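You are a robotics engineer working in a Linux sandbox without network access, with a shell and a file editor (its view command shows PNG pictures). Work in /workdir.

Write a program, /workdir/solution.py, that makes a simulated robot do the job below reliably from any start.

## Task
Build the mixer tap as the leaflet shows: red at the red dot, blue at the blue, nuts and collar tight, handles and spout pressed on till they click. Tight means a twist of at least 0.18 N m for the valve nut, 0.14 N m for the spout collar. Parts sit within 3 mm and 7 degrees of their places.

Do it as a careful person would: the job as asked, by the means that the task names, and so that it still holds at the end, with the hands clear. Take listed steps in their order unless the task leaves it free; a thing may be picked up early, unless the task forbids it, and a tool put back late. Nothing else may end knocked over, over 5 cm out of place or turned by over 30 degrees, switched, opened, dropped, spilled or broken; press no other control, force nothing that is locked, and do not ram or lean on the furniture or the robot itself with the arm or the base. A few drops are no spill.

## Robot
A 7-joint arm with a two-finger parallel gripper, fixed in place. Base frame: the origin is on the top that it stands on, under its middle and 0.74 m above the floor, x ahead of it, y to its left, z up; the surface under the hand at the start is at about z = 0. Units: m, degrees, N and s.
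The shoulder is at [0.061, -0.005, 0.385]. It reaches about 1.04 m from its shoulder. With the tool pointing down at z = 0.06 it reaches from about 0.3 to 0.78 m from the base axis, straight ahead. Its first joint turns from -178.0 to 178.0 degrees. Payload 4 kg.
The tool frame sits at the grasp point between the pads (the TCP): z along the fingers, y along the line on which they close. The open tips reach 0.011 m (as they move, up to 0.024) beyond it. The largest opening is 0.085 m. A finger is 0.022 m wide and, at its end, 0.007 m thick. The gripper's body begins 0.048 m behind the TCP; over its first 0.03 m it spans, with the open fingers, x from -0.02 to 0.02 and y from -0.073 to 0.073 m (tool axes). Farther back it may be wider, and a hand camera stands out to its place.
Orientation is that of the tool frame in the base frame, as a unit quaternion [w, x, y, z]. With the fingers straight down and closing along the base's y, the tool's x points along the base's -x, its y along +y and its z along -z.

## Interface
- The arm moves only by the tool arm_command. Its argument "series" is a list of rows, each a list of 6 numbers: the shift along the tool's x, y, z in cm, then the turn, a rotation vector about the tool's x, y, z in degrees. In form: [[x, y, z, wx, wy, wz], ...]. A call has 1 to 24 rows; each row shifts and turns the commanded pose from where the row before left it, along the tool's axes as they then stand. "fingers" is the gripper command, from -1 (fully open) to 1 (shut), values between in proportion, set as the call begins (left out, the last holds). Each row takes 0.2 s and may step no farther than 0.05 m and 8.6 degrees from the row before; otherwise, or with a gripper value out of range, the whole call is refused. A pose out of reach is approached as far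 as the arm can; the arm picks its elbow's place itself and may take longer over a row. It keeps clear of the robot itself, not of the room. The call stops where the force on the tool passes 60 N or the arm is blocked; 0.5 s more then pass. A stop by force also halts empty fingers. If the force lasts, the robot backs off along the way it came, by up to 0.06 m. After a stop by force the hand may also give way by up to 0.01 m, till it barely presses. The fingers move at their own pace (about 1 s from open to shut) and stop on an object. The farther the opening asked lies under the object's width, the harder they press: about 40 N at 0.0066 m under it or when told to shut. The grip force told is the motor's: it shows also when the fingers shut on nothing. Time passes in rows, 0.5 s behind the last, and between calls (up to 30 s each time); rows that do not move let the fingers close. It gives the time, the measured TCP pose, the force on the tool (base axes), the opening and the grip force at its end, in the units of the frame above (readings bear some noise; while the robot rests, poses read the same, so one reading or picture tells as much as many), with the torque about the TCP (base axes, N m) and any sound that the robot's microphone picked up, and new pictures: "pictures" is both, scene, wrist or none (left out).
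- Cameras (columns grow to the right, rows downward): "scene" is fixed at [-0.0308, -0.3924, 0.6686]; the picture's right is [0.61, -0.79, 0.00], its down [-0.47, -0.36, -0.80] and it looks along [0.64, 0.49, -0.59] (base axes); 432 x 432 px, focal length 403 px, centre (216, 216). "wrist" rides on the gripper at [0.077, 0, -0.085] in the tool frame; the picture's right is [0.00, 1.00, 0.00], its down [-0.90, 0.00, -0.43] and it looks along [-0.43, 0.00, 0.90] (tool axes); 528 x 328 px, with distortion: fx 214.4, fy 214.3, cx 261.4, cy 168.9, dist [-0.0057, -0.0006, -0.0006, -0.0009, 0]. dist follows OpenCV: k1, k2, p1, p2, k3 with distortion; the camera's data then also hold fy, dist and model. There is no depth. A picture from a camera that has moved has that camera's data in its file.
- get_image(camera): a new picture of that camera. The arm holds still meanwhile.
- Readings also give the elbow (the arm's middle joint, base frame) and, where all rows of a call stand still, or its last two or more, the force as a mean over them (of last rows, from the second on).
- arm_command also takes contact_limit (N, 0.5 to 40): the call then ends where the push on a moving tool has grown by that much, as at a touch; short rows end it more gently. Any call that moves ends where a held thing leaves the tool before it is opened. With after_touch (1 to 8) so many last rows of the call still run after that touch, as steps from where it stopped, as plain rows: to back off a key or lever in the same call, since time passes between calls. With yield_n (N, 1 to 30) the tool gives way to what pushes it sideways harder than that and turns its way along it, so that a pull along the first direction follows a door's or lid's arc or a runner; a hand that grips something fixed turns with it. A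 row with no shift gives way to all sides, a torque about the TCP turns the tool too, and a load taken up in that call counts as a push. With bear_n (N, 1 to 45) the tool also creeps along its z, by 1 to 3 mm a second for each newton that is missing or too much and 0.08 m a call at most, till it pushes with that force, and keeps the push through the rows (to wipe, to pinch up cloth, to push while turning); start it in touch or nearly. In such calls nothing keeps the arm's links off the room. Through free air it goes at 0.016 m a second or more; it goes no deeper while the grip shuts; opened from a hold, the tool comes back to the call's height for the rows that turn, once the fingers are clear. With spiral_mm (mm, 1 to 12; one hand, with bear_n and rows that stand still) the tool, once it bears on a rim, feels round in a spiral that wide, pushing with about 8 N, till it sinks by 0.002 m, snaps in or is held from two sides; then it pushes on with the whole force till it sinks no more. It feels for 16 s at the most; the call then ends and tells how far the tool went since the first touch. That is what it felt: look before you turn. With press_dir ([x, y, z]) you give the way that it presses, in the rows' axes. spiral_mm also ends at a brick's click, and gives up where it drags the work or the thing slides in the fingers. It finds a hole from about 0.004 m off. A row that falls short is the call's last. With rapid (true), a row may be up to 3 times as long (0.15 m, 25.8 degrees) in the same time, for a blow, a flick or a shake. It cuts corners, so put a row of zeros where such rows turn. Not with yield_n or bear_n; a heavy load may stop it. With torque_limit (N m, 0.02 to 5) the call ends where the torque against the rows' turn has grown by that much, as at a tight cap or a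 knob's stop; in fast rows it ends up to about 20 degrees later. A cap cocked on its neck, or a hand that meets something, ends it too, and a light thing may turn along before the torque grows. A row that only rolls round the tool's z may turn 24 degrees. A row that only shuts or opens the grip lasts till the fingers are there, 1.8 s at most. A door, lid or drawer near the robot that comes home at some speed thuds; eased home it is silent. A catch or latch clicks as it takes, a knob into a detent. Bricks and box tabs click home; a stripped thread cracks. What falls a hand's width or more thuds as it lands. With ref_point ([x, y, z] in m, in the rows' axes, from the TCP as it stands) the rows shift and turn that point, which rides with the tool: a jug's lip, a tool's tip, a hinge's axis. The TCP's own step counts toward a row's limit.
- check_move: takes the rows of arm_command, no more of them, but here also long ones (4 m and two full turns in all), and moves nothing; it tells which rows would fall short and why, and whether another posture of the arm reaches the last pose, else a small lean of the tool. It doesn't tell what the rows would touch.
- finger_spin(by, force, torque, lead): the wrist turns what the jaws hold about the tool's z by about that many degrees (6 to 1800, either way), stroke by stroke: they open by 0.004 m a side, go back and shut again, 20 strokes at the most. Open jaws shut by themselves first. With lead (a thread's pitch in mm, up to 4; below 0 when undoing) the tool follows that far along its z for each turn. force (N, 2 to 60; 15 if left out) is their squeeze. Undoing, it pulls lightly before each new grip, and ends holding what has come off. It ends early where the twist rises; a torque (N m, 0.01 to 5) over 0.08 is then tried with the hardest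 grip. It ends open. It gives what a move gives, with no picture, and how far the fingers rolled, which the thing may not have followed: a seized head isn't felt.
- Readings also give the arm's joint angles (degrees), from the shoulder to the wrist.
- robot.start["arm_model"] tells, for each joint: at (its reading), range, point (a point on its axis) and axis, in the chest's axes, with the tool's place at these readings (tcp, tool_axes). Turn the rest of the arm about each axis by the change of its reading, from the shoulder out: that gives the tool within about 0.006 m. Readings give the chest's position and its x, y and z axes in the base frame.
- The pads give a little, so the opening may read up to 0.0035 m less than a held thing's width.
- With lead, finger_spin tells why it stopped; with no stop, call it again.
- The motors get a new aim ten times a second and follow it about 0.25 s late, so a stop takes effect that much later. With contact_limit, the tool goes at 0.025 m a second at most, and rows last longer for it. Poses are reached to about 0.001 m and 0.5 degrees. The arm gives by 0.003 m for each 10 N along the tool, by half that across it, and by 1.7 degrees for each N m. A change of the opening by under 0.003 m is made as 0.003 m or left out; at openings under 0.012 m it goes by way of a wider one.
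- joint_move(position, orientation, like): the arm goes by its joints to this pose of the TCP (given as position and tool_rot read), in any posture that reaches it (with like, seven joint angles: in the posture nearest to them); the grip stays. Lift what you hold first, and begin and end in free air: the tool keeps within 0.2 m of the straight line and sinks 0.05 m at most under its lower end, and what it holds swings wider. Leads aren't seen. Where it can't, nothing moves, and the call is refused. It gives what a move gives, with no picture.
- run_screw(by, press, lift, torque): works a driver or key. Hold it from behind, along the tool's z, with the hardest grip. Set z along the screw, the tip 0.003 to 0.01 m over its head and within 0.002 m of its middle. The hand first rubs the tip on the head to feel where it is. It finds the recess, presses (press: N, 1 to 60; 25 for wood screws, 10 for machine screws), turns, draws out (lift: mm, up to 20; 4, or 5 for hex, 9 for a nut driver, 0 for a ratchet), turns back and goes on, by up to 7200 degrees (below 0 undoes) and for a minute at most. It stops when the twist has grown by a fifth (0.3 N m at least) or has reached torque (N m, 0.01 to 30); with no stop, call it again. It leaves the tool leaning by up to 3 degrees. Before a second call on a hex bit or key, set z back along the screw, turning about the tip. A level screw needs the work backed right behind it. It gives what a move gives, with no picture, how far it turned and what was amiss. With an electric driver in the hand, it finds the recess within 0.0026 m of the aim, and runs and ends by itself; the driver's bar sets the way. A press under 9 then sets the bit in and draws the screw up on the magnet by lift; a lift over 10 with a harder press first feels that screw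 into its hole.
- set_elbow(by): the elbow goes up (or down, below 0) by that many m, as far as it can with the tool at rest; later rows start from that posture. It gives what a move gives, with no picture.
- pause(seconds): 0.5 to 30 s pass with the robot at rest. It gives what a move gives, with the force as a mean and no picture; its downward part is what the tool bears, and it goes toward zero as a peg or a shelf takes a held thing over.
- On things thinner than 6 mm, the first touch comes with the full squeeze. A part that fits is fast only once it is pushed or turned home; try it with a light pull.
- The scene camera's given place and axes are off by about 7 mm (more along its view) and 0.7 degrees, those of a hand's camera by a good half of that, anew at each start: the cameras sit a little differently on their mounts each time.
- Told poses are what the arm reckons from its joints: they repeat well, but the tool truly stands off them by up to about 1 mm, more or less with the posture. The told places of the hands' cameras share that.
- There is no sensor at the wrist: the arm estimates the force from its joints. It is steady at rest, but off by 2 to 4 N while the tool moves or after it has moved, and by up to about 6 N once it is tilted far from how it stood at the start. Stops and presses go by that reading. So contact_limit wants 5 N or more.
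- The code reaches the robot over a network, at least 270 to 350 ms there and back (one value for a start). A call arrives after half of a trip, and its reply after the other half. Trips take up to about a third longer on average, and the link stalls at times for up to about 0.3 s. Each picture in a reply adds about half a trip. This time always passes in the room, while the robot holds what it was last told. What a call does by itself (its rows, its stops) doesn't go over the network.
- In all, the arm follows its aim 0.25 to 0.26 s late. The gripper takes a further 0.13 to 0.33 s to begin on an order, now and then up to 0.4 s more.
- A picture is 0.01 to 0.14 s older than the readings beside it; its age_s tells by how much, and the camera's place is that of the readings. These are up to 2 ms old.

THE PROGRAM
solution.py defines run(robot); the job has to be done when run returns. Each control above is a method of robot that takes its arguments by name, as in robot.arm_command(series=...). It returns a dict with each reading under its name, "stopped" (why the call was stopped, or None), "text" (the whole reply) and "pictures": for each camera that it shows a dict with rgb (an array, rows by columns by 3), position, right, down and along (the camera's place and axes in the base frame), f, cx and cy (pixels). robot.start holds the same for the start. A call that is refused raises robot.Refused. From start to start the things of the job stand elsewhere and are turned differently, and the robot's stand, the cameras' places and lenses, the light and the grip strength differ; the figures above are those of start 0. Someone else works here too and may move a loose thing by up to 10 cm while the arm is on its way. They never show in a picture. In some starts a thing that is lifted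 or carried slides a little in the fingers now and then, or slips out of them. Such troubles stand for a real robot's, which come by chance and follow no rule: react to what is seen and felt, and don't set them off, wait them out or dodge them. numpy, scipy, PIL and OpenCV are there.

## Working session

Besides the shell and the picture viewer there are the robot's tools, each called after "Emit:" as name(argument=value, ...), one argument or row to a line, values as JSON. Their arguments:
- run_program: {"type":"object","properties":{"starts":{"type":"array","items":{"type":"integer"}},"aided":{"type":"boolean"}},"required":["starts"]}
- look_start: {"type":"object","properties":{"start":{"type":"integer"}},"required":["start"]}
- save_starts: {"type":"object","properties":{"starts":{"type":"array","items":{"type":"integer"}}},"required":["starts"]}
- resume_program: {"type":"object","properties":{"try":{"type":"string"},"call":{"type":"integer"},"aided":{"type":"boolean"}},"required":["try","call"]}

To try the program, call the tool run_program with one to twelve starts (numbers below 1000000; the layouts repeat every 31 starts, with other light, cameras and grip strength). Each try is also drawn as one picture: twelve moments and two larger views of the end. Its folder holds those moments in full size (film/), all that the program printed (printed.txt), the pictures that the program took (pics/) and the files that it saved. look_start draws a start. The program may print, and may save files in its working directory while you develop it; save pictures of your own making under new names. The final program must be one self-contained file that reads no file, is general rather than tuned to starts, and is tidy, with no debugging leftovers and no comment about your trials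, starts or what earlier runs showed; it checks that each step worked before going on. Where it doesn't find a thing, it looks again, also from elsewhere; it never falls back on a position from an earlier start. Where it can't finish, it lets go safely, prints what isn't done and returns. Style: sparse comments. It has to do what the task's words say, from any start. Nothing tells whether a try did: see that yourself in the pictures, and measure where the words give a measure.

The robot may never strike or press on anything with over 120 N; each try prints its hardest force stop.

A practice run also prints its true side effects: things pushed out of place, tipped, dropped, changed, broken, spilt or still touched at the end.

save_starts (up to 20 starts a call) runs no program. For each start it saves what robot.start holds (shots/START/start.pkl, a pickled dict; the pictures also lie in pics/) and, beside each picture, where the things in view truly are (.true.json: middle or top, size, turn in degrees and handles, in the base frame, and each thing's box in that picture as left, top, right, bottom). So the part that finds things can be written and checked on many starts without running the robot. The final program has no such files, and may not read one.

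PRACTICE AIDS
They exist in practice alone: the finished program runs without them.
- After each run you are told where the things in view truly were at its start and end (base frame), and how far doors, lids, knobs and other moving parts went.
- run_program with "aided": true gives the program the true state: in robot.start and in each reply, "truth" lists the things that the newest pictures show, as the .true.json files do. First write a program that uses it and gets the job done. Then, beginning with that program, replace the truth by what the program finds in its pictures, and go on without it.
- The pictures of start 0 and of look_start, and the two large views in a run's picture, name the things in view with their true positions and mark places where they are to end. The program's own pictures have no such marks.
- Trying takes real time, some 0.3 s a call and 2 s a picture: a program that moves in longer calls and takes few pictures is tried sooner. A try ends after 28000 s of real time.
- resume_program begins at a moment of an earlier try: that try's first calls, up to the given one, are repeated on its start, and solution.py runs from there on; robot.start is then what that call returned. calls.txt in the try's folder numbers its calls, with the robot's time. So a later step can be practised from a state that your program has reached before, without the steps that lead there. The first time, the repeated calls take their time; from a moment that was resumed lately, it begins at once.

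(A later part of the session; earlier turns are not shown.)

```bash
cd /workdir && ls && wc -l src/*.py && cat src/10_base.py src/20_kit.py src/25_hand.py
```

```text
bak
dev
pics
runs
shots
solution.py
src
start0
tmp
  176 src/10_base.py
   93 src/20_kit.py
   65 src/25_hand.py
  172 src/30_shot.py
  180 src/40_find.py
  150 src/50_arm.py
  110 src/60_table.py
  313 src/70_worker.py
  316 src/80_job.py
 1575 total
"""Builds the mixer tap in the leaflet's order: seals, cartridges, nuts, bush, collar, shrouds,
handles, spout. Lengths are in metres, angles in degrees."""
from contextlib import suppress
from dataclasses import dataclass
from functools import cached_property
from itertools import takewhile

import cv2
import numpy as np
from scipy import ndimage
from scipy.optimize import least_squares, linear_sum_assignment
from scipy.spatial import KDTree
from scipy.spatial.transform import Rotation

EX, EY, UP = np.eye(3)


class Trouble(Exception):
    """A step did not work out."""


# ---------------------------------------------------------------- geometry

def unit(v):
    return v / np.maximum(np.linalg.norm(v, axis=-1, keepdims=True), 1e-12)


def wrap(angle, period=360.0):
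    return (angle + period / 2) % period - period / 2


def heading(v):
    return float(np.degrees(np.arctan2(v[1], v[0])))


def angle_between(a, b):
    return float(np.degrees(np.arccos(np.clip(unit(a) @ unit(b), -1, 1))))


def turn(axis, angle):
    return Rotation.from_rotvec(np.asarray(axis, float) * np.radians(angle)).as_matrix()


def lattice(*axes):
    return np.stack(np.meshgrid(*axes, indexing="ij"), -1).reshape(-1, len(axes)).astype(float)


def span(low, high, step):
    return np.linspace(low, high, int(np.ceil((high - low) / step - 1e-9)) + 1)


class Pose:
    def __init__(self, p=(0, 0, 0), R=None):
        self.p = np.array(p, float)
        self.R = np.eye(3) if R is None else np.array(R, float)

    def __matmul__(self, other):
        return Pose(self.out(other.p), self.R @ other.R)

    def out(self, points):
        return np.asarray(points) @ self.R.T + self.p

    def into(self, points):
        return (np.asarray(points) - self.p) @ self.R

    def inverse(self):
        return Pose(-self.p @ self.R, self.R.T)

    def shifted(self, shift):
        return Pose(self.p + shift, self.R)

    def at_height(self, z):
        return Pose([self.p[0], self.p[1], z], self.R)

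    def turned(self, axis, angle, about=None):
        about = self.p if about is None else about
        R = turn(axis, angle)
        return Pose(about + R @ (self.p - about), R @ self.R)

    def gap(self, other):
        """Distance and angle to another pose."""
        angle = np.degrees(Rotation.from_matrix(self.R.T @ other.R).magnitude())
        return np.linalg.norm(other.p - self.p), angle

    @property
    def yaw(self):
        return heading(self.R[:, 0])

    @property
    def tilt(self):
        return angle_between(self.R[:, 2], UP)


def standing(xy, z=0.0, yaw=0.0):
    return Pose([xy[0], xy[1], z], turn(UP, yaw))


def mean_pose(poses):
    R = Rotation.from_matrix([pose.R for pose in poses]).mean().as_matrix()
    return Pose(np.mean([pose.p for pose in poses], axis=0), R)


def hanging(xy, z, yaw):
    """A tool pose with the fingers straight down and the camera towards yaw."""
    return Pose([xy[0], xy[1], z], turn(UP, yaw) @ np.diag([1.0, -1.0, -1.0]))


class Shape:
    """Edge model of a thing: circles (radius, centre), rods (radius, from, to), straight edges.
    The rods of a bare shape only hide what is behind them."""

    def __init__(self, circles=(), rods=(), lines=(), bare=False):
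        def point(v):
            return UP * v if np.isscalar(v) else np.array(v, float)
        self.circles = [(r, point(c)) for r, c in circles]
        self.rods = [(r, point(a), point(b)) for r, a, b in rods]
        self.lines = [(point(a), point(b)) for a, b in lines]
        self.bare = bare

    def outline(self, eye, step):
        """Points and tangents of the edges that are seen from eye, in the thing's own frame."""
        points, tangents, lines = [], [], list(self.lines)
        for r, centre in self.circles:
            a = np.linspace(0, 2 * np.pi, max(8, int(2 * np.pi * r / step)), endpoint=False)
            points.append(centre + r * np.c_[np.cos(a), np.sin(a), 0 * a])
            tangents.append(np.c_[-np.sin(a), np.cos(a), 0 * a])
        for r, a, b in [] if self.bare else self.rods:
            side = r * unit(np.cross(b - a, eye - a))
            lines += [(a + side, b + side), (a - side, b - side)]
        for a, b in lines:
            n = max(1, round(np.linalg.norm(b - a) / step))
            points.append(a + np.outer((np.arange(n) + 0.5) / n, b - a))
            tangents.append(np.tile(unit(b - a), (n, 1)))
        points, tangents = np.vstack(points), np.vstack(tangents)
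        seen = ~self.hides(points, eye)
        return points[seen], tangents[seen]

    def hides(self, points, eye, grow=-0.0003):
        """Which points have one of the rods between them and eye."""
        ray = unit(eye - points)
        hidden = np.zeros(len(points), bool)
        for r, a, b in self.rods:
            axis = unit(b - a)
            height, climb = (points - a) @ axis, ray @ axis + 1e-9
            offset, drift = points - a - np.outer(height, axis), ray - np.outer(climb, axis)
            speed = (drift ** 2).sum(1) + 1e-12
            nearest = -(offset * drift).sum(1) / speed
            chord = nearest ** 2 - ((offset ** 2).sum(1) - (r + grow) ** 2) / speed
            half = np.sqrt(np.maximum(chord, 0))
            ends = np.sort([(-grow - height) / climb,
                            (np.linalg.norm(b - a) + grow - height) / climb], axis=0)
            enter = np.maximum(np.maximum(nearest - half, ends[0]), 0)
            hidden |= enter < np.minimum(nearest + half, ends[1])
        return hidden

    def skin(self, step=0.006):
        """Points on the rods' surfaces."""
        points = []
        for r, a, b in self.rods:
            u = unit(np.cross(b - a, [0.3, 0.5, 0.8]))
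            v = unit(np.cross(b - a, u))
            angles = np.linspace(0, 2 * np.pi, max(8, int(2 * np.pi * r / step)), endpoint=False)
            ring = r * (np.outer(np.cos(angles), u) + np.outer(np.sin(angles), v))
            points += [a + t * unit(b - a) + ring for t in span(0, np.linalg.norm(b - a), step)]
            points += [a + ring[::2] / 2, b + ring[::2] / 2]
        return np.vstack(points)


def loop(corners):
    return list(zip(corners, corners[1:] + corners[:1]))


def rectangle(half_x, half_y, z):
    return loop([(-half_x, -half_y, z), (half_x, -half_y, z), (half_x, half_y, z), (-half_x, half_y, z)])


# ---------------------------------------------------------------- the kit

@dataclass(frozen=True, eq=False)
class Kind:
    """A sort of part. Its frame is at its foot. Standing, it is gripped with the finger tips at the
    height tips; lying, at its waist. falls lists the (tilt, spin) in which it can lie after a drop."""
    name: str
    colour: str
    shape: Shape
    height: float
    width: float
    tips: float
    waist: float
    falls: tuple = ((90, 0), (180, 0))
    squeeze: float = 0.012
    play: float = 0.014
    period: int = 0
    grip_yaws: tuple = tuple(range(0, 360, 10))

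    @property
    def opening(self):
        return self.width + self.play

    @cached_property
    def skin(self):
        return np.r_[self.shape.skin(), [self.height * UP]]

    def middle(self, pose):
        return pose.out(self.height / 2 * UP)

    def resting(self, place, R):
        """The pose in which it touches the table with its middle over a place."""
        return Pose(place - self.middle(Pose(R=R)), R).at_height(-(self.skin @ R[2]).min())

    def stances(self, place, tilt, spin):
        return [self.resting(place, turn(UP, yaw) @ turn(EY, tilt) @ turn(UP, spin))
                for yaw in range(0, 360 if tilt % 180 else self.period or 1, 10)]


def ring(radius, height, hole, bore):
    return Shape([(radius, 0.0005), (radius, height), (hole, height), (bore, 0)], [(radius, 0, height)])


def cartridge(colour):
    shape = Shape([(0.0098, 0.0005), (0.0098, 0.019), (0.0039, 0.053)], [(0.0098, 0, 0.019), (0.0039, 0.019, 0.053)])
    return Kind(colour + " cartridge", colour, shape, 0.054, 0.008, 0.034, 0.042, ((90, 0),))


def handle(colour):
    arms = [(0.0055, turn(UP, a) @ [0.012, 0, 0.0178], turn(UP, a) @ [0.0255, 0, 0.0178]) for a in range(0, 360, 90)]
    shape = Shape([(0.0123, 0.0005), (0.0072, 0.0277), (0.0045, 0)], [(0.0123, 0, 0.0245)] + arms)
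    return Kind(colour + " handle", colour, shape, 0.028, 0.038, 0.008, 0.018, ((88, 45), (40, 45), (180, 45)),
                period=90, grip_yaws=(45, 135, 225, 315))


def swan_neck(start):
    arch = [(0.046 - 0.046 * np.cos(a), 0, 0.11 + 0.046 * np.sin(a)) for a in np.linspace(0, np.pi, 11)]
    bends, outlet = [(0, 0, start)] + arch + [(0.092, 0, 0.106)], (0.092, 0, 0.09)
    return Shape([(0.008, start), (0.0105, bends[-1]), (0.0105, outlet)],
                 [(0.008, a, b) for a, b in zip(bends, bends[1:])] + [(0.0105, bends[-1], outlet)])


SEAL = Kind("seal", "black", ring(0.0098, 0.0138, 0.0037, 0.0037), 0.014, 0.019, 0.007, 0.012, ((90, 0),))
NUT = Kind("nut", "brass", ring(0.0174, 0.0138, 0.0062, 0.0143), 0.014, 0.035, 0.003, 0.012)
BUSH = Kind("bush", "pale", ring(0.0111, 0.0265, 0.0086, 0.0086), 0.027, 0.0222, 0.014, 0.022, ((90, 0),), 0.004)
COLLAR = Kind("collar", "pale", ring(0.019, 0.0137, 0.009, 0.0155), 0.014, 0.0385, 0.003, 0.012)
# Chrome mirrors the table, so the shroud's hole is its surest edge and counts four times.
SHROUD = Kind("shroud", "pale", Shape([(0.0222, 0.0005), (0.0197, 0.0257), (0.0195, 0)] + 4 * [(0.0049, 0.027)],
                                      [(0.0222, 0, 0.02)]), 0.027, 0.044, 0.008, 0.016)
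CARTRIDGES = {colour: cartridge(colour) for colour in ("red", "blue")}
HANDLES = {colour: handle(colour) for colour in ("red", "blue")}
SPOUT = Kind("spout", "pale", swan_neck(0), 0.164, 0.016, 0.098, 0.07, ((90, 91.5), (90, -91.5)),
             play=0.026, period=360, grip_yaws=(0, 180))
SMALL_PARTS = [SEAL, SEAL, NUT, NUT, SHROUD, SHROUD, BUSH, COLLAR, *CARTRIDGES.values(), *HANDLES.values()]

BLOCK_PLATE, BLOCK_TOP = 0.006, 0.047
BLOCK = Shape([(0.0215, BLOCK_TOP), (0.0215, BLOCK_PLATE)], [(0.0215, 0, BLOCK_TOP)],
              rectangle(0.035, 0.035, BLOCK_PLATE))
NECK = swan_neck(0.042)

# The board's frame: x along it, the coloured dots towards -y.
BOARD_HALF, BOARD_TOP, SOCKET_PITCH, RIM = (0.124, 0.0445), 0.014, 0.075, 0.0711
DOTS = np.array([(-SOCKET_PITCH, -0.0366, BOARD_TOP), (SOCKET_PITCH, -0.0366, BOARD_TOP)])
SOCKET_RADII = {-SOCKET_PITCH: (0.01405, 0.0106), 0.0: (0.0151, 0.012), SOCKET_PITCH: (0.01405, 0.0106)}
BOARD = Shape([(0.0059, dot) for dot in DOTS] + [(r, (x, 0, RIM)) for x, radii in SOCKET_RADII.items() for r in radii],
              [(radii[0], (x, 0, BOARD_TOP), (x, 0, RIM)) for x, radii in SOCKET_RADII.items()],
              rectangle(*BOARD_HALF, BOARD_TOP), bare=True)

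# The leaflet's frame: x along its lower edge, leaning back towards +y.
LEAFLET_CORNERS = [(-0.21, 0, 0.002), (0.21, 0, 0.002), (0.21, 0.139, 0.264), (-0.21, 0.139, 0.264)]
LEAFLET = Shape(lines=loop(LEAFLET_CORNERS))


# ---------------------------------------------------------------- the hand

FULL_OPENING = 0.085


def tip_reach(opening):
    """How far the finger tips stand beyond the TCP; they swing on links."""
    return np.sqrt(0.0575 ** 2 - (opening / 2 - 0.0055) ** 2) - 0.0332


def finger_boxes(opening):
    """Pads, links and palm as (low, high) corners in the tool frame."""
    tip, inner = tip_reach(opening), opening / 2
    boxes = [((-0.02, -0.07, -0.11), (0.02, 0.07, -0.048))]
    for half, near, far, back, front in ((0.011, inner, inner + 0.008, tip - 0.02, tip),
                                         (0.011, inner, inner + 0.014, tip - 0.04, tip - 0.02),
                                         (0.02, inner, inner + 0.031, tip - 0.058, tip - 0.038),
                                         (0.02, inner / 2, min(inner + 0.045, 0.074), -0.06, tip - 0.055)):
        boxes += [((-half, near, back), (half, far, front)), ((-half, -far, back), (half, -near, front))]
    return boxes


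def pad_edges(opening):
    tip = tip_reach(opening)
    return Shape(lines=[((x, y, tip - 0.02), (x, y, tip - 0.002))
                        for x in (-0.011, 0.011) for y in (-opening / 2, opening / 2)])


WRIST_BOXES = [((0.059, -0.016, -0.115), (0.101, 0.016, -0.072)),
               ((0.03, -0.016, -0.135), (0.08, 0.016, -0.09)),
               ((0.03, -0.051, -0.17), (0.081, 0.051, -0.132)),
               ((-0.059, -0.022, -0.121), (-0.03, 0.022, -0.074))]
WRIST_RODS = [(0.042, -0.23 * UP, -0.08 * UP), (0.05, -0.37 * UP, -0.16 * UP)]


class Hand:
    """The room that the hand takes up at an opening, with the part that it holds."""

    def __init__(self, opening, kind=None, in_hand=None):
        self.boxes, self.rods = np.array(finger_boxes(opening) + WRIST_BOXES), list(WRIST_RODS)
        self.corners = np.vstack([lattice(*box.T) for box in self.boxes] + [-0.37 * UP])
        extent = self.corners
        if kind:
            self.rods += [(r, in_hand.out(a), in_hand.out(b)) for r, a, b in kind.shape.rods]
            extent = np.r_[extent, in_hand.out(kind.skin)]
        self.low, self.high = extent.min(0), extent.max(0)

    def clearance(self, tools, points, enough=0.02):
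        """The least distance from the points at any of the poses; 0 if the hand is in the table."""
        gap = enough
        for tool in tools:
            q = tool.into(points)
            q = q[((q > self.low - gap) & (q < self.high + gap)).all(1)]
            if len(q):
                beyond = np.maximum(np.maximum(self.boxes[:, :1] - q, q - self.boxes[:, 1:]), 0)
                gap = min(gap, np.sqrt((beyond ** 2).sum(2).min()))
                for radius, a, b in self.rods:
                    along = (q - a) @ unit(b - a)
                    aside = np.maximum(np.linalg.norm(q - a - np.outer(along, unit(b - a)), axis=1) - radius, 0)
                    gap = min(gap, np.hypot(aside, along - np.clip(along, 0, np.linalg.norm(b - a))).min())
            if gap == 0 or tool.out(self.corners)[:, 2].min() < 0.0005:
                return 0.0
        return gap
```

```bash
cd /workdir && cat src/30_shot.py src/40_find.py
```

```text
# ---------------------------------------------------------------- pictures

def camera_pose(picture):
    axes = np.c_[picture["right"], picture["down"], picture["along"]]
    return Pose(picture["position"], Rotation.from_matrix(axes).as_matrix())


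class Shot:
    """A picture and its camera; mount corrects the told place, axes and focal length."""

    def __init__(self, picture, mount=None, tool=None, opening=None):
        self.picture, self.tool, self.opening = picture, tool, opening
        self.told = camera_pose(picture)
        self.centre = np.array([picture["cx"], picture["cy"]], float)
        self.dist = np.array(picture.get("dist", np.zeros(5)), float)
        self.remount(np.zeros(7) if mount is None else mount)
        self.rgb = cv2.GaussianBlur(np.asarray(picture["rgb"], np.float32), (0, 0), 0.6)
        self.open = self._not_hand(7 if mount is None else 2)
        self.dx = cv2.Sobel(self.rgb, cv2.CV_32F, 1, 0) / 8
        self.dy = cv2.Sobel(self.rgb, cv2.CV_32F, 0, 1) / 8
        xx, xy, yy = (self.dx ** 2).sum(2), (self.dx * self.dy).sum(2), (self.dy ** 2).sum(2)
        self.grain = 3 * np.sqrt(np.median((xx + yy)[self.open > 0])) + 1.5
        scale = self.open / (xx + yy + self.grain ** 2)
        self.busy = (xx + yy) * scale
        self.edge = np.dstack([(xx - yy) * scale, 2 * xy * scale])
        pixels = self.rgb[self.open > 0][::7]
        dull = pixels[np.ptp(pixels, axis=1) <= 0.25 * pixels.max(1)]
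        self.grey = np.median(dull if len(dull) > 100 else pixels, axis=0)

    def remount(self, mount):
        self.eye = self.told @ Pose(mount[:3], Rotation.from_rotvec(mount[3:6]).as_matrix())
        f = self.picture["f"]
        self.focal = np.array([f, self.picture.get("fy", f)]) * (1 + mount[6])

    def _not_hand(self, margin):
        mask = np.ones(self.rgb.shape[:2], np.uint8)
        if self.tool is not None:
            for low, high in finger_boxes(self.opening):
                corners = self.pixels(self.tool.out(lattice(*zip(low, high))))
                cv2.fillConvexPoly(mask, cv2.convexHull(np.rint(corners).astype(np.int32)), 0)
        return cv2.erode(mask, np.ones((2 * margin + 1,) * 2, np.uint8)).astype(np.float32)

    def colour(self, name, pixels):
        """How much the pixels are of a colour, against the grey of the table."""
        def ramp(value, low, high):
            return np.clip((value - low) / (high - low), 0, 1)
        r, g, b = np.moveaxis((sample(self.rgb, pixels) + 4) / (self.grey + 4), -1, 0)
        top = np.maximum(np.maximum(r, g), b)
        yellow = (g - b) / (g + b)
        warm = ramp((g - b) / np.maximum(r - b, 0.01), 0.3, 0.45)
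        tint = ramp(1 - np.minimum(np.minimum(r, g), b) / top, 0.25, 0.45)
        dark = ramp(top, 0.7, 0.5)
        return {"red": ramp((r - g) / (r + g), 0.12, 0.25) * (1 - warm),
                "blue": ramp((b - r) / (b + r), 0.1, 0.25),
                "brass": ramp(yellow, 0.15, 0.35) * warm,
                "wood": ramp(yellow, 0.06, 0.15) * warm,
                "black": dark * (1 - tint),
                "pale": (1 - dark) * (1 - tint)}[name]

    def pixels(self, points):
        q = self.eye.into(points)
        depth = np.maximum(q[..., 2], 1e-3)
        x, y = np.clip(q[..., 0] / depth, -2.5, 2.5), np.clip(q[..., 1] / depth, -2.5, 2.5)
        k1, k2, p1, p2, k3 = self.dist
        rr = x * x + y * y
        gain = 1 + rr * (k1 + rr * (k2 + rr * k3))
        return np.stack([x * gain + 2 * p1 * x * y + p2 * (rr + 2 * x * x),
                         y * gain + p1 * (rr + 2 * y * y) + 2 * p2 * x * y], -1) * self.focal + self.centre

    def normals(self, points, tangents):
        along = unit(self.pixels(points + 1e-4 * tangents) - self.pixels(points))
        return np.c_[-along[:, 1], along[:, 0]]

    def pixel_size(self, point):
        return max(self.eye.into(point)[2], 0.02) / self.focal[0]

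    def sees(self, points):
        return sample(self.open, self.pixels(points)) > 0.99


def sample(layer, pixels):
    flat = np.asarray(pixels, np.float32).reshape(-1, 2)
    block = np.pad(flat, ((0, -len(flat) % 256), (0, 0))).reshape(-1, 256, 2)
    values = cv2.remap(layer, block, None, cv2.INTER_LINEAR).reshape(-1, *layer.shape[2:])
    return values[:len(flat)].reshape(np.shape(pixels)[:-1] + layer.shape[2:])


def doubled(directions):
    """Directions at twice their angle, so that opposite ones are equal."""
    x, y = directions.T
    return np.c_[x * x - y * y, 2 * x * y]


def edge_scores(shot, shape, pose, shifts, spacing=2.0):
    """How well the picture's edges follow the outline at each shift, and how much of it is in view."""
    points, tangents = shape.outline(pose.into(shot.eye.p), spacing * shot.pixel_size(pose.p))
    points = pose.out(points)
    pixels = shot.pixels(points + shifts[:, None])
    agree = (sample(shot.edge, pixels) * doubled(shot.normals(points, tangents @ pose.R.T))).sum(2)
    return agree.mean(1), sample(shot.open, pixels).mean(1)


def search(shots, shape, poses, shifts, spacing=2.0):
    """The best of the poses, each tried at all shifts, and its score."""
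    best = (poses[0], -1.0)
    for pose in poses:
        agree, seen = np.sum([edge_scores(s, shape, pose, shifts, spacing) for s in shots], axis=0)
        scores = agree / np.maximum(seen, 0.6)
        if scores.max() > best[1]:
            best = (pose.shifted(shifts[scores.argmax()]), float(scores.max()))
    return best


def level_shifts(reach, step):
    return lattice(span(-reach, reach, step), span(-reach, reach, step), [0])


def match(shots, shape, pose):
    return search(shots, shape, [pose], np.zeros((1, 3)))[1]


def trace(shot, shape, pose, reach):
    """Pairs outline points with the picture's nearest edges: points, pixels, normals, weights."""
    points, tangents = shape.outline(pose.into(shot.eye.p), 1.5 * shot.pixel_size(pose.p))
    pixels = shot.pixels(pose.out(points))
    normals = shot.normals(pose.out(points), tangents @ pose.R.T)
    offsets = span(-reach, reach, 0.5)
    probes = pixels[:, None] + offsets[:, None] * normals[:, None]
    across = (sample(shot.dx, probes) * normals[:, None, :1] + sample(shot.dy, probes) * normals[:, None, 1:])
    slope = ndimage.gaussian_filter1d(np.linalg.norm(across, axis=2), 0.8, axis=1, mode="nearest")
    before, here, after = slope[:, :-2], slope[:, 1:-1], slope[:, 2:]
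    peaks = ((here > before) & (here >= after)) * here ** 2 / (here ** 2 + (2 * shot.grain) ** 2)
    row = np.arange(len(points))
    col = (peaks * np.exp(-(offsets[1:-1] / reach) ** 2)).argmax(1)
    a, b, c = before[row, col], here[row, col], after[row, col]
    offset = offsets[1:-1][col] + np.clip(0.25 * (c - a) / np.maximum(2 * b - a - c, 1e-6), -0.5, 0.5)
    found = pixels + offset[:, None] * normals
    return points, found, normals, peaks[row, col] * (sample(shot.open, found) > 0.99)


def evidence(shot, shape, pose):
    """Counts the outline points that lie right on an edge of their direction, against those that do not."""
    points, found, normals, weights = trace(shot, shape, pose, 2.0)
    near = np.exp(-((shot.pixels(pose.out(points)) - found) ** 2).sum(1) / 0.8)
    parallel = np.maximum((unit(sample(shot.edge, found)) * doubled(normals)).sum(1), 0) ** 4
    return (weights * near * parallel - 0.25) @ shot.sees(pose.out(points))


def misfit(shot, pose, pairs):
    points, found, normals, weights = pairs
    return ((shot.pixels(pose.out(points)) - found) * normals).sum(1) * weights


def refine(shots, shape, pose, slides=(EX, EY), spins=(), about=None):
    """Fits the pose to the edges, sliding along and spinning about the given axes only."""
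    def moved(x):
        new = pose
        for axis, angle in zip(spins, x[len(slides):]):
            new = new.turned(axis, angle, about)
        return new.shifted(x[:len(slides)] @ np.array(slides) / 1000)

    x = np.zeros(len(slides) + len(spins))
    for reach in (3.0, 2.0, 2.0):
        pairs = [trace(s, shape, moved(x), reach) for s in shots]

        def residuals(x):
            new = moved(x)
            return np.concatenate([misfit(s, new, p) for s, p in zip(shots, pairs)] + [0.02 * x])
        x = least_squares(residuals, x, loss="cauchy", f_scale=0.5, max_nfev=12).x
    return moved(x)


# ---------------------------------------------------------------- finding things

def peaks(values, size, count):
    """Indices of the highest local maxima."""
    places = np.argwhere((values == ndimage.maximum_filter(values, size)) & (values > 0))
    return places[np.argsort(-values[tuple(places.T)])[:count]]


def board_guesses(shot, count=3):
    """Poses at which a board-sized patch of wood lies on the table."""
    cell = 0.008
    xs, ys = span(-0.3, 0.9, cell), span(-0.84, 0.84, cell)
    ground = lattice(xs, ys, [BOARD_TOP]).reshape(len(xs), len(ys), 3)
    wood = shot.colour("wood", shot.pixels(ground)) * shot.sees(ground)
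    window = lattice(*[np.arange(-20, 21) * cell] * 2, [0])
    yaws, scores = np.arange(0, 180, 7.5), []
    for yaw in yaws:
        beyond = (np.abs(window @ turn(UP, yaw))[:, :2] - BOARD_HALF).max(1).reshape(41, 41)
        inside, around = (beyond < 0) & (beyond > -0.02), (beyond > 0.004) & (beyond < 0.03)
        scores.append(cv2.filter2D(wood, -1, inside / inside.sum() - around / around.sum()))
    best, which = np.max(scores, axis=0), np.argmax(scores, axis=0)
    return [standing((xs[i], ys[j]), 0, yaws[which[i, j]]) for i, j in peaks(best - 0.15, 9, count)]


def find_board(shot):
    """The likeliest pose of the board in one picture, and its score."""
    best = (None, 0.0)
    for guess in board_guesses(shot):
        poses = [guess.turned(UP, flip + a) for flip in (0, 180) for a in span(-7.5, 7.5, 1.5)]
        pose, _ = search([shot], BOARD, poses, level_shifts(0.014, 0.002), 4.0)
        for flip in (0, 180):
            fitted = refine([shot], BOARD, pose.turned(UP, flip), (EX, EY, UP), (UP,))
            score = match([shot], BOARD, fitted)
            if score > best[1]:
                best = (fitted, score)
    return best


def calibrate(shots, board, mount):
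    """Fits the hand camera's mount and the board's pose to pictures of the board."""
    fits = []
    for shot in shots:
        pose, _ = search([shot], BOARD, [board.turned(UP, a) for a in (-1.5, 0, 1.5)], level_shifts(0.026, 0.002), 4.0)
        pose = refine([shot], BOARD, pose, (EX, EY, UP), (UP,))
        if match([shot], BOARD, pose) > 0.4:
            fits.append((shot, pose))
    if len(fits) < 4:
        raise Trouble("the board does not show in the hand camera")
    loose = np.array([0.005] * 3 + [0.01] * 3 + [0.01])

    def settle(x):
        for shot, _ in fits:
            shot.remount(x[:7] * loose)
        return standing(x[7:9] / 1000, 0, x[9])

    x = np.r_[mount / loose, 1000 * board.p[:2], board.yaw]
    for _ in range(3):
        pairs = [(shot, trace(shot, BOARD, pose, 2.0)) for shot, pose in fits]

        def residuals(x):
            pose = settle(x)
            return np.concatenate([misfit(shot, pose, p) for shot, p in pairs] + [0.3 * x[:7]])
        x = least_squares(residuals, x, loss="soft_l1", f_scale=0.3, max_nfev=30).x
        fits = [(shot, settle(x)) for shot, _ in fits]
    return x[:7] * loose, settle(x)


def best_views(shots, point, count=5):
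    """The pictures that show a point from nearest by."""
    return sorted((s for s in shots if s.sees(point)), key=lambda s: np.linalg.norm(s.eye.p - point))[:count]


def share(shots, colour, points):
    """How much of what shows at the points is of that colour."""
    amount = sum((s.colour(colour, s.pixels(points)) * s.sees(points)).sum() for s in shots)
    return amount / max(sum(s.sees(points).sum() for s in shots), 1)


def find_leaflet(shots, board):
    behind = board @ standing((0, 0.25))
    views = best_views(shots, behind.p, 6)
    shifts = lattice(span(-0.2, 0.2, 0.05), span(-0.12, 0.15, 0.003), [0]) @ board.R.T
    pose, _ = search(views, Shape(lines=LEAFLET.lines[:1]), [behind.turned(UP, a) for a in span(-15, 15, 1)], shifts, 8.0)
    shifts = lattice(span(-0.2, 0.2, 0.003), span(-0.09, 0.03, 0.003), [0]) @ pose.R.T
    pose = refine(views, LEAFLET, search(views, LEAFLET, [pose], shifts, 16.0)[0], spins=(UP,))
    return pose, match(views, LEAFLET, pose)


def table_map(shots, board, measure, height):
    """The mean of measure(shot, pixels) over the table round the board, with the cells' places."""
    xs, ys = span(-0.56, 0.56, 0.003), span(-0.4, 0.4, 0.003)
    cells = board.out(lattice(xs, ys, [height])).reshape(len(xs), len(ys), 3)
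    total, weight = 0.0, 1e-6
    for shot in shots:
        pixels = shot.pixels(cells)
        nearness = sample(shot.open, pixels) / np.linalg.norm(cells - shot.eye.p, axis=2) ** 6
        total, weight = total + nearness * measure(shot, pixels), weight + nearness
    return total / weight, cells


def in_block(block, yaw):
    return standing(block.p, BLOCK_PLATE, yaw)


def fit_spout(shots, block):
    """The spout's pose in its block, and its score."""
    views = best_views(shots, block.p + 0.12 * UP, 6)
    if not views:
        return block, 0.0
    pose, _ = search(views, NECK, [in_block(block, a) for a in range(0, 360, 4)], level_shifts(0.002, 0.002), 4.0)
    pose = refine(views, NECK, pose, spins=(UP,))
    return pose, match(views, NECK, pose)


def find_block(shots, board, bare_table):
    wood, cells = table_map(shots, board, lambda shot, pixels: shot.colour("wood", pixels), BLOCK_PLATE)
    wood = ndimage.gaussian_filter(wood * bare_table(cells), 5)
    best = (None, 0.0)
    for i, j in peaks(wood - 0.25, 15, 6):
        views = best_views(shots, cells[i, j], 4)
        poses = [standing(cells[i, j], 0, a) for a in range(0, 90, 6)]
        pose = refine(views, BLOCK, search(views, BLOCK, poses, level_shifts(0.02, 0.0025), 4.0)[0], spins=(UP,))
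        best = max(best, (pose, match(views, BLOCK, pose)), key=lambda found: found[1])
    return best


def likeness(shots, kind, pose):
    """Edge score of a part at a pose, lessened where its colour is missing."""
    skin = pose.out(kind.skin)
    fit = min(1, share(shots, kind.colour, skin) / 0.3)
    if kind.colour in ("pale", "black"):
        fit *= np.clip(1.3 - 2 * sum(share(shots, colour, skin) for colour in ("red", "blue", "brass")), 0, 1)
    return fit * match(shots, kind.shape, pose)


def fit_part(shots, kind, poses, reach=0.012):
    """The pose of a part within reach of one of the poses."""
    step = np.clip(1.2 * shots[0].pixel_size(poses[0].p), reach / 12, 0.002)
    pose, _ = search(shots, kind.shape, poses, level_shifts(reach, step), 3.0)
    return refine(shots, kind.shape, pose, spins=(UP,) if len(poses) > 1 else ())


def find_part(shots, kind, spot, fallen):
    """The pose of a part near a spot, and its likeness. If it may have fallen, all its stances are tried."""
    poses = [fit_part(shots, kind, kind.stances(spot, 0, 0))]
    if fallen:
        poses += [fit_part(shots, kind, kind.stances(spot, *fall), 0.01 + kind.height / 4) for fall in kind.falls]
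        poses.sort(key=lambda pose: sum(evidence(shot, kind.shape, pose) for shot in shots))
    return poses[-1], likeness(shots, kind, poses[-1])


def find_lying_spout(shots, board, bare_table):
    busy, cells = table_map(shots, board, lambda shot, pixels: sample(shot.busy, pixels), 0.009)
    busy = busy * bare_table(cells)
    ridges = ndimage.gaussian_filter(busy, 1.5) - ndimage.gaussian_filter(busy, 5)
    guesses = []
    for pose in (pose for fall in SPOUT.falls for pose in SPOUT.stances(0 * UP, *fall)):
        stencil = np.histogram2d(*(pose.out(SPOUT.skin) @ board.R).T[:2], span(-0.1515, 0.1515, 0.003))[0] > 0
        scores = cv2.filter2D(ridges, -1, stencil / stencil.sum(), borderType=cv2.BORDER_CONSTANT)
        guesses.append((pose.shifted(cells.reshape(-1, 3)[scores.argmax()] * (1, 1, 0)), scores.max()))
    pose, _ = max(guesses, key=lambda guess: guess[1])
    views = best_views(shots, SPOUT.middle(pose), 4) or shots
    pose = fit_part(views, SPOUT, [pose.turned(UP, a, SPOUT.middle(pose)) for a in span(-10, 10, 2)])
    return pose, likeness(views, SPOUT, pose)


def roundness(shot, pixels):
    """High where edges of all directions lie close together, as round a small thing."""
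    def spread(layer):
        return cv2.GaussianBlur(layer, (0, 0), 5)
    mixed = spread(shot.busy ** 2) - np.linalg.norm(spread(shot.edge * shot.busy[..., None]), axis=2)
    return sample(np.log(np.maximum(mixed / 0.01, 1)), pixels)


def likely_spots(shots, board, bare_table, count):
    values, cells = table_map(shots, board, roundness, 0.012)
    values = ndimage.gaussian_filter(np.exp(values) * bare_table(cells), 2)
    return [cells[i, j] for i, j in peaks(values - 5, 9, count)]
```

```bash
cd /workdir && cat src/50_arm.py src/60_table.py
```

```text
# ---------------------------------------------------------------- the arm

SHOULDER = np.array([0.06, 0.0, 0.385])
UPPER_ARM, FOREARM, WRIST_TO_TCP = 0.4208, 0.3143, 0.3095


def polar(tool):
    """A tool pose as radius, azimuth and height about the shoulder, then roll and lean."""
    azimuth = heading(tool.p - SHOULDER)
    R = turn(UP, -azimuth) @ tool.R
    lean = unit(np.cross(-UP, R[:, 2])) * angle_between(-UP, R[:, 2])
    roll = heading((turn(lean, -1) @ R)[:, 0])
    return np.array([np.hypot(*(tool.p - SHOULDER)[:2]), azimuth, tool.p[2], roll, lean[0], lean[1]])


def from_polar(c):
    return standing(SHOULDER, 0, c[1]) @ hanging((c[0], 0), c[2], c[3]).turned([c[4], c[5], 0], 1)


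def line(start, end, step=0.047, angle=8.2):
    """Poses that lead straight from start to end."""
    distance, total = start.gap(end)
    count = max(1, int(np.ceil(max(distance / step, total / angle))))
    spin = Rotation.from_matrix(end.R @ start.R.T).as_rotvec(degrees=True)
    return [start.turned(spin, t).shifted(t * (end.p - start.p)) for t in np.arange(1, count + 1) / count]


def arc(start, end, step=0.048):
    """Poses that lead round the shoulder from one polar pose to another."""
    d = end - start
    length = np.linalg.norm([d[0], np.radians(d[1]) * max(start[0], end[0]), d[2]])
    count = max(1, int(length / step), int(abs(d[1] + d[3]) / 8.6))
    while True:
        poses = [from_polar(start + t * d) for t in np.linspace(0, 1, count + 1)]
        if (np.array([a.gap(b) for a, b in zip(poses, poses[1:])]) < (step, 8.4)).all():
            return poses[1:]
        count += 1


def through(corners, step=0.047, angle=8.2):
    return [pose for a, b in zip(corners, corners[1:]) for pose in line(a, b, step, angle)]


def strain(tool):
    """How awkward a pose is for the arm with its elbow up; infinite if it is out of reach."""
    wrist = tool.p - WRIST_TO_TCP * tool.R[:, 2] - SHOULDER
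    stretch = np.linalg.norm(wrist)
    if not 0.25 < stretch < 0.732:
        return np.inf
    side = unit(np.cross(UP, wrist))
    along = (UPPER_ARM ** 2 - FOREARM ** 2 + stretch ** 2) / (2 * stretch)
    elbow = along * unit(wrist) + np.sqrt(UPPER_ARM ** 2 - along ** 2) * np.cross(unit(wrist), side)
    bend = angle_between(wrist - elbow, tool.R[:, 2])
    swivel = abs(heading([tool.R[:, 2] @ np.cross(side, unit(wrist - elbow)), tool.R[:, 2] @ side]))
    if bend > 115:
        return np.inf
    excess = [(stretch - 0.7) / 0.02, (0.28 - stretch) / 0.02, (bend - 104) / 8, (12 - bend) / 12,
              min(swivel - 45, 90) / 45, (abs(polar(tool)[3]) - 135) / 30]
    return float((np.maximum(excess, 0) ** 2).sum())


class Arm:
    """The robot's calls in terms of poses. aim is the commanded pose, tool the measured one."""

    def __init__(self, robot):
        self.robot, self.clicks = robot, 0
        self.take(robot.start)
        self.aim = self.tool

    def take(self, reading):
        w, x, y, z = reading["tool_rot"]
        self.tool = Pose(reading["position"], Rotation.from_quat([x, y, z, w]).as_matrix())
        self.opening, self.joints = reading["width"], np.array(reading["joint angles"])
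        self.reading = reading
        self.clicks += any("snap" in row for row in reading["text"].splitlines() if row.startswith("heard"))

    def rows(self, poses):
        return [np.r_[100 * a.into(b.p), Rotation.from_matrix(a.R.T @ b.R).as_rotvec(degrees=True)].tolist()
                for a, b in zip([self.aim] + poses, poses)]

    def send(self, poses, opening=None, **options):
        """Moves through the poses; gives the reason if it ended early."""
        if opening is not None:
            options["fingers"] = float(np.clip(1 - 2 * opening / FULL_OPENING, -1, 1))
        for first in range(0, len(poses), 24):
            batch = poses[first:first + 24]
            self.take(self.robot.arm_command(series=self.rows(batch), **options))
            stop = self.reading["stopped"] or ("out of reach" if "out of reach" in self.reading["text"] else None)
            if stop:
                way = unit(batch[-1].p - self.aim.p)
                on_line = self.aim.shifted(way * (way @ (self.tool.p - self.aim.p)))
                self.aim = on_line if "row's line" in stop else self.tool
                return stop
            self.aim = batch[-1]
        return None

    def grip(self, opening):
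        self.send([self.aim], opening)

    def twist(self):
        return self.reading["ft_torque"][2]

    def polar(self):
        """Where the tool is; the last joint tells on which side of a half turn the roll lies."""
        c = polar(self.aim)
        c[3] = self.joints[6] + wrap(c[3] - self.joints[6])
        return c

    def rolled(self, angle, step, shift):
        """Poses that turn the hand about its own axis, counterclockwise seen from above, while it shifts."""
        count = max(1, int(np.ceil(abs(angle) / step)))
        return [self.aim.turned(-self.aim.R[:, 2], t * angle).shifted(t * shift) for t in np.arange(1, count + 1) / count]

    def reaches(self, poses):
        stride = -(-len(poses) // 24)
        return "fall short" not in self.robot.check_move(series=self.rows(poses[::-stride][::-1]))["text"]

    def move(self, poses, opening=None, **options):
        stop = self.send(poses, opening, **options)
        if stop:
            raise Trouble(stop)

    def settle(self, target, tolerance=0.0005):
        """Brings the measured pose onto target. Tiny steps stick, so each goes by way of a short rise."""
        for _ in range(3):
            error = target.p - self.tool.p
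            if np.hypot(*error[:2]) < tolerance and abs(error[2]) < 0.001 and self.tool.gap(target)[1] < 0.6:
                return
            goal = Pose(self.aim.p + error, target.R @ self.tool.R.T @ self.aim.R)
            self.move(through([self.aim, goal.shifted(0.004 * UP), goal, goal]))

    def raise_elbow(self):
        if abs(self.joints[2]) > 30:
            self.take(self.robot.set_elbow(by=0.3))
            self.aim = self.tool

    def feel(self, shift, limit=5):
        """Moves slowly until something is touched; tells whether it was."""
        stop = self.send(line(self.aim, self.aim.shifted(shift), 0.003), contact_limit=limit)
        if stop and "force on the tool changed" not in stop:
            raise Trouble(stop)
        return bool(stop)

    def bear(self, force, rows=8, **options):
        """Pushes straight down; gives what the robot tells of it."""
        self.send([self.aim] * rows, bear_n=force, press_dir=(-UP @ self.aim.R).tolist(), **options)
        self.aim = self.tool
        return self.reading["text"]


# ---------------------------------------------------------------- what is where

def cuboid(low, high, step):
    """Points on the faces of a box."""
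    points = lattice(*[span(a, b, step) for a, b in zip(low, high)])
    return points[(np.isclose(points, low) | np.isclose(points, high)).any(1)]


STAND_POINTS = np.vstack([cuboid((-0.117, -0.132, 0.05), (0.122, 0.242, 0.112), 0.015),
                          Shape(rods=[(0.11, 0, 0.05), (0.04, (-0.065, 0.185, 0.1), (-0.065, 0.185, 0.8)),
                                      (0.065, (0.06, 0, 0.1), (0.06, 0, 0.45))]).skin(0.02)])
BOARD_POINTS = np.vstack([cuboid((-0.124, -0.0445, 0), (0.124, 0.0445, BOARD_TOP), 0.007),
                          cuboid((-0.143, -0.01, 0), (0.143, 0.01, 0.005), 0.007),
                          cuboid((-SOCKET_PITCH, -0.011, 0.03), (SOCKET_PITCH, 0.011, 0.05), 0.007)]
                         + [Shape(rods=[(0.022, BOARD_TOP, 0.06), (0.015, 0.06, RIM)]).skin() + x * EX
                            for x in SOCKET_RADII])
LEAFLET_POINTS = np.vstack([lattice(span(-0.212, 0.212, 0.012), span(0, 1, 0.035)) @ [EX, (0, 0.135, 0.266)],
                            lattice([-0.212, 0.212], span(0, 1, 0.04)) @ [EX, (0, -0.056, 0.266)] + 0.195 * EY,
                            lattice(span(-0.8, 0.8, 0.03), [0.22], span(0, 0.5, 0.03))])


@dataclass(eq=False)
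class Part:
    kind: Kind
    pose: Pose = None
    fitted: bool = False

    def points(self):
        return self.pose.out(self.kind.skin)

    def stands(self):
        return self.pose is not None and self.pose.tilt < 5


class Table:
    """Where the things are. A part whose pose is None has to be looked for."""

    def __init__(self, board):
        self.board, self.leaflet, self.block = board, None, None
        self.spout = Part(SPOUT)
        self.parts = [Part(kind) for kind in SMALL_PARTS] + [self.spout]

    def loose(self, kind):
        return [part for part in self.parts if part.kind is kind and part.pose and not part.fitted]

    def points(self, without=None):
        """Points on everything that the hand must keep clear of."""
        groups = [STAND_POINTS, self.board.out(BOARD_POINTS)]
        groups += [part.points() for part in self.parts if part.pose and part is not without]
        if self.leaflet:
            groups.append(self.leaflet.out(LEAFLET_POINTS))
        if self.block:
            groups.append(self.block.out(np.r_[BLOCK.skin(), cuboid((-0.035, -0.035, 0), (0.035, 0.035, BLOCK_PLATE), 0.006)]))
        return np.vstack(groups)

    def bare(self, cells, margin=0.01):
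        """Which places nothing known stands on."""
        def within(pose, half_x, half_y):
            return (np.abs(pose.into(cells)[..., :2]) < (half_x, half_y)).all(-1)
        taken = within(self.board, 0.126, 0.047) | within(self.board, 0.143, 0.012)
        taken |= np.hypot(cells[..., 0], cells[..., 1]) < 0.11
        if self.leaflet:
            taken |= within(self.leaflet @ standing((0, 0.2)), 0.215, 0.205)
        if self.block:
            taken |= within(self.block, 0.037, 0.037)
        for part in self.parts:
            if part.pose:
                away = np.linalg.norm((cells - part.kind.middle(part.pose))[..., :2], axis=-1)
                taken |= away < max(part.kind.width / 2, 0.01) + margin
        return ~taken

    def update(self, shots, upset=None):
        """Finds the leaflet, the spout and all loose parts anew. One of the kind upset may have fallen."""
        leaflet, score = find_leaflet(shots, self.board)
        note("leaflet", leaflet.p, score)  #DEV
        self.leaflet = leaflet if score > 0.35 else self.leaflet
        loose = [part for part in self.parts if not part.fitted]
        self.block = None
        for part in loose:
            part.pose = None
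        block, score = find_block(shots, self.board, self.bare)
        note("block", block and block.p, score)  #DEV
        self.block = block if score > 0.2 else None
        if self.block and self.spout in loose:
            spout, score = fit_spout(shots, block)
            note("spout", spout.p, spout.yaw, score)  #DEV
            self.spout.pose = spout if score > 0.2 else None
        if not self.spout.pose:
            spout, score = find_lying_spout(shots, self.board, self.bare)
            note("lying spout", spout.p, spout.R[:, 2], spout.R[:, 0], score)  #DEV
            self.spout.pose = spout if score > 0.25 else None
        for fallen in ([upset], [upset], SMALL_PARTS):
            self.assign(shots, [part for part in loose if not part.pose and part is not self.spout], fallen)

    def assign(self, shots, missing, fallen):
        """Shares out the likely spots among the missing parts."""
        fits = []
        for spot in likely_spots(shots, self.board, self.bare, len(missing) + 8) if missing else []:
            views = best_views(shots, spot, 4)
            if views:
                fits.append({kind: find_part(views, kind, spot, kind in fallen) for kind in {p.kind for p in missing}})
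        scores = np.array([[fit[part.kind][1] for part in missing] for fit in fits]).reshape(len(fits), len(missing))
        for row, col in sorted(zip(*linear_sum_assignment(-scores)), key=lambda cell: -scores[cell]):
            kind = missing[col].kind
            pose, score = fits[row][kind]
            note("found", missing[col].kind.name, pose.p, round(pose.yaw), round(pose.tilt), round(score, 2))  #DEV
            if score > (0.26 if kind.colour in HANDLES else 0.33) and self.bare(kind.middle(pose), 0.002):
                missing[col].pose = pose
```

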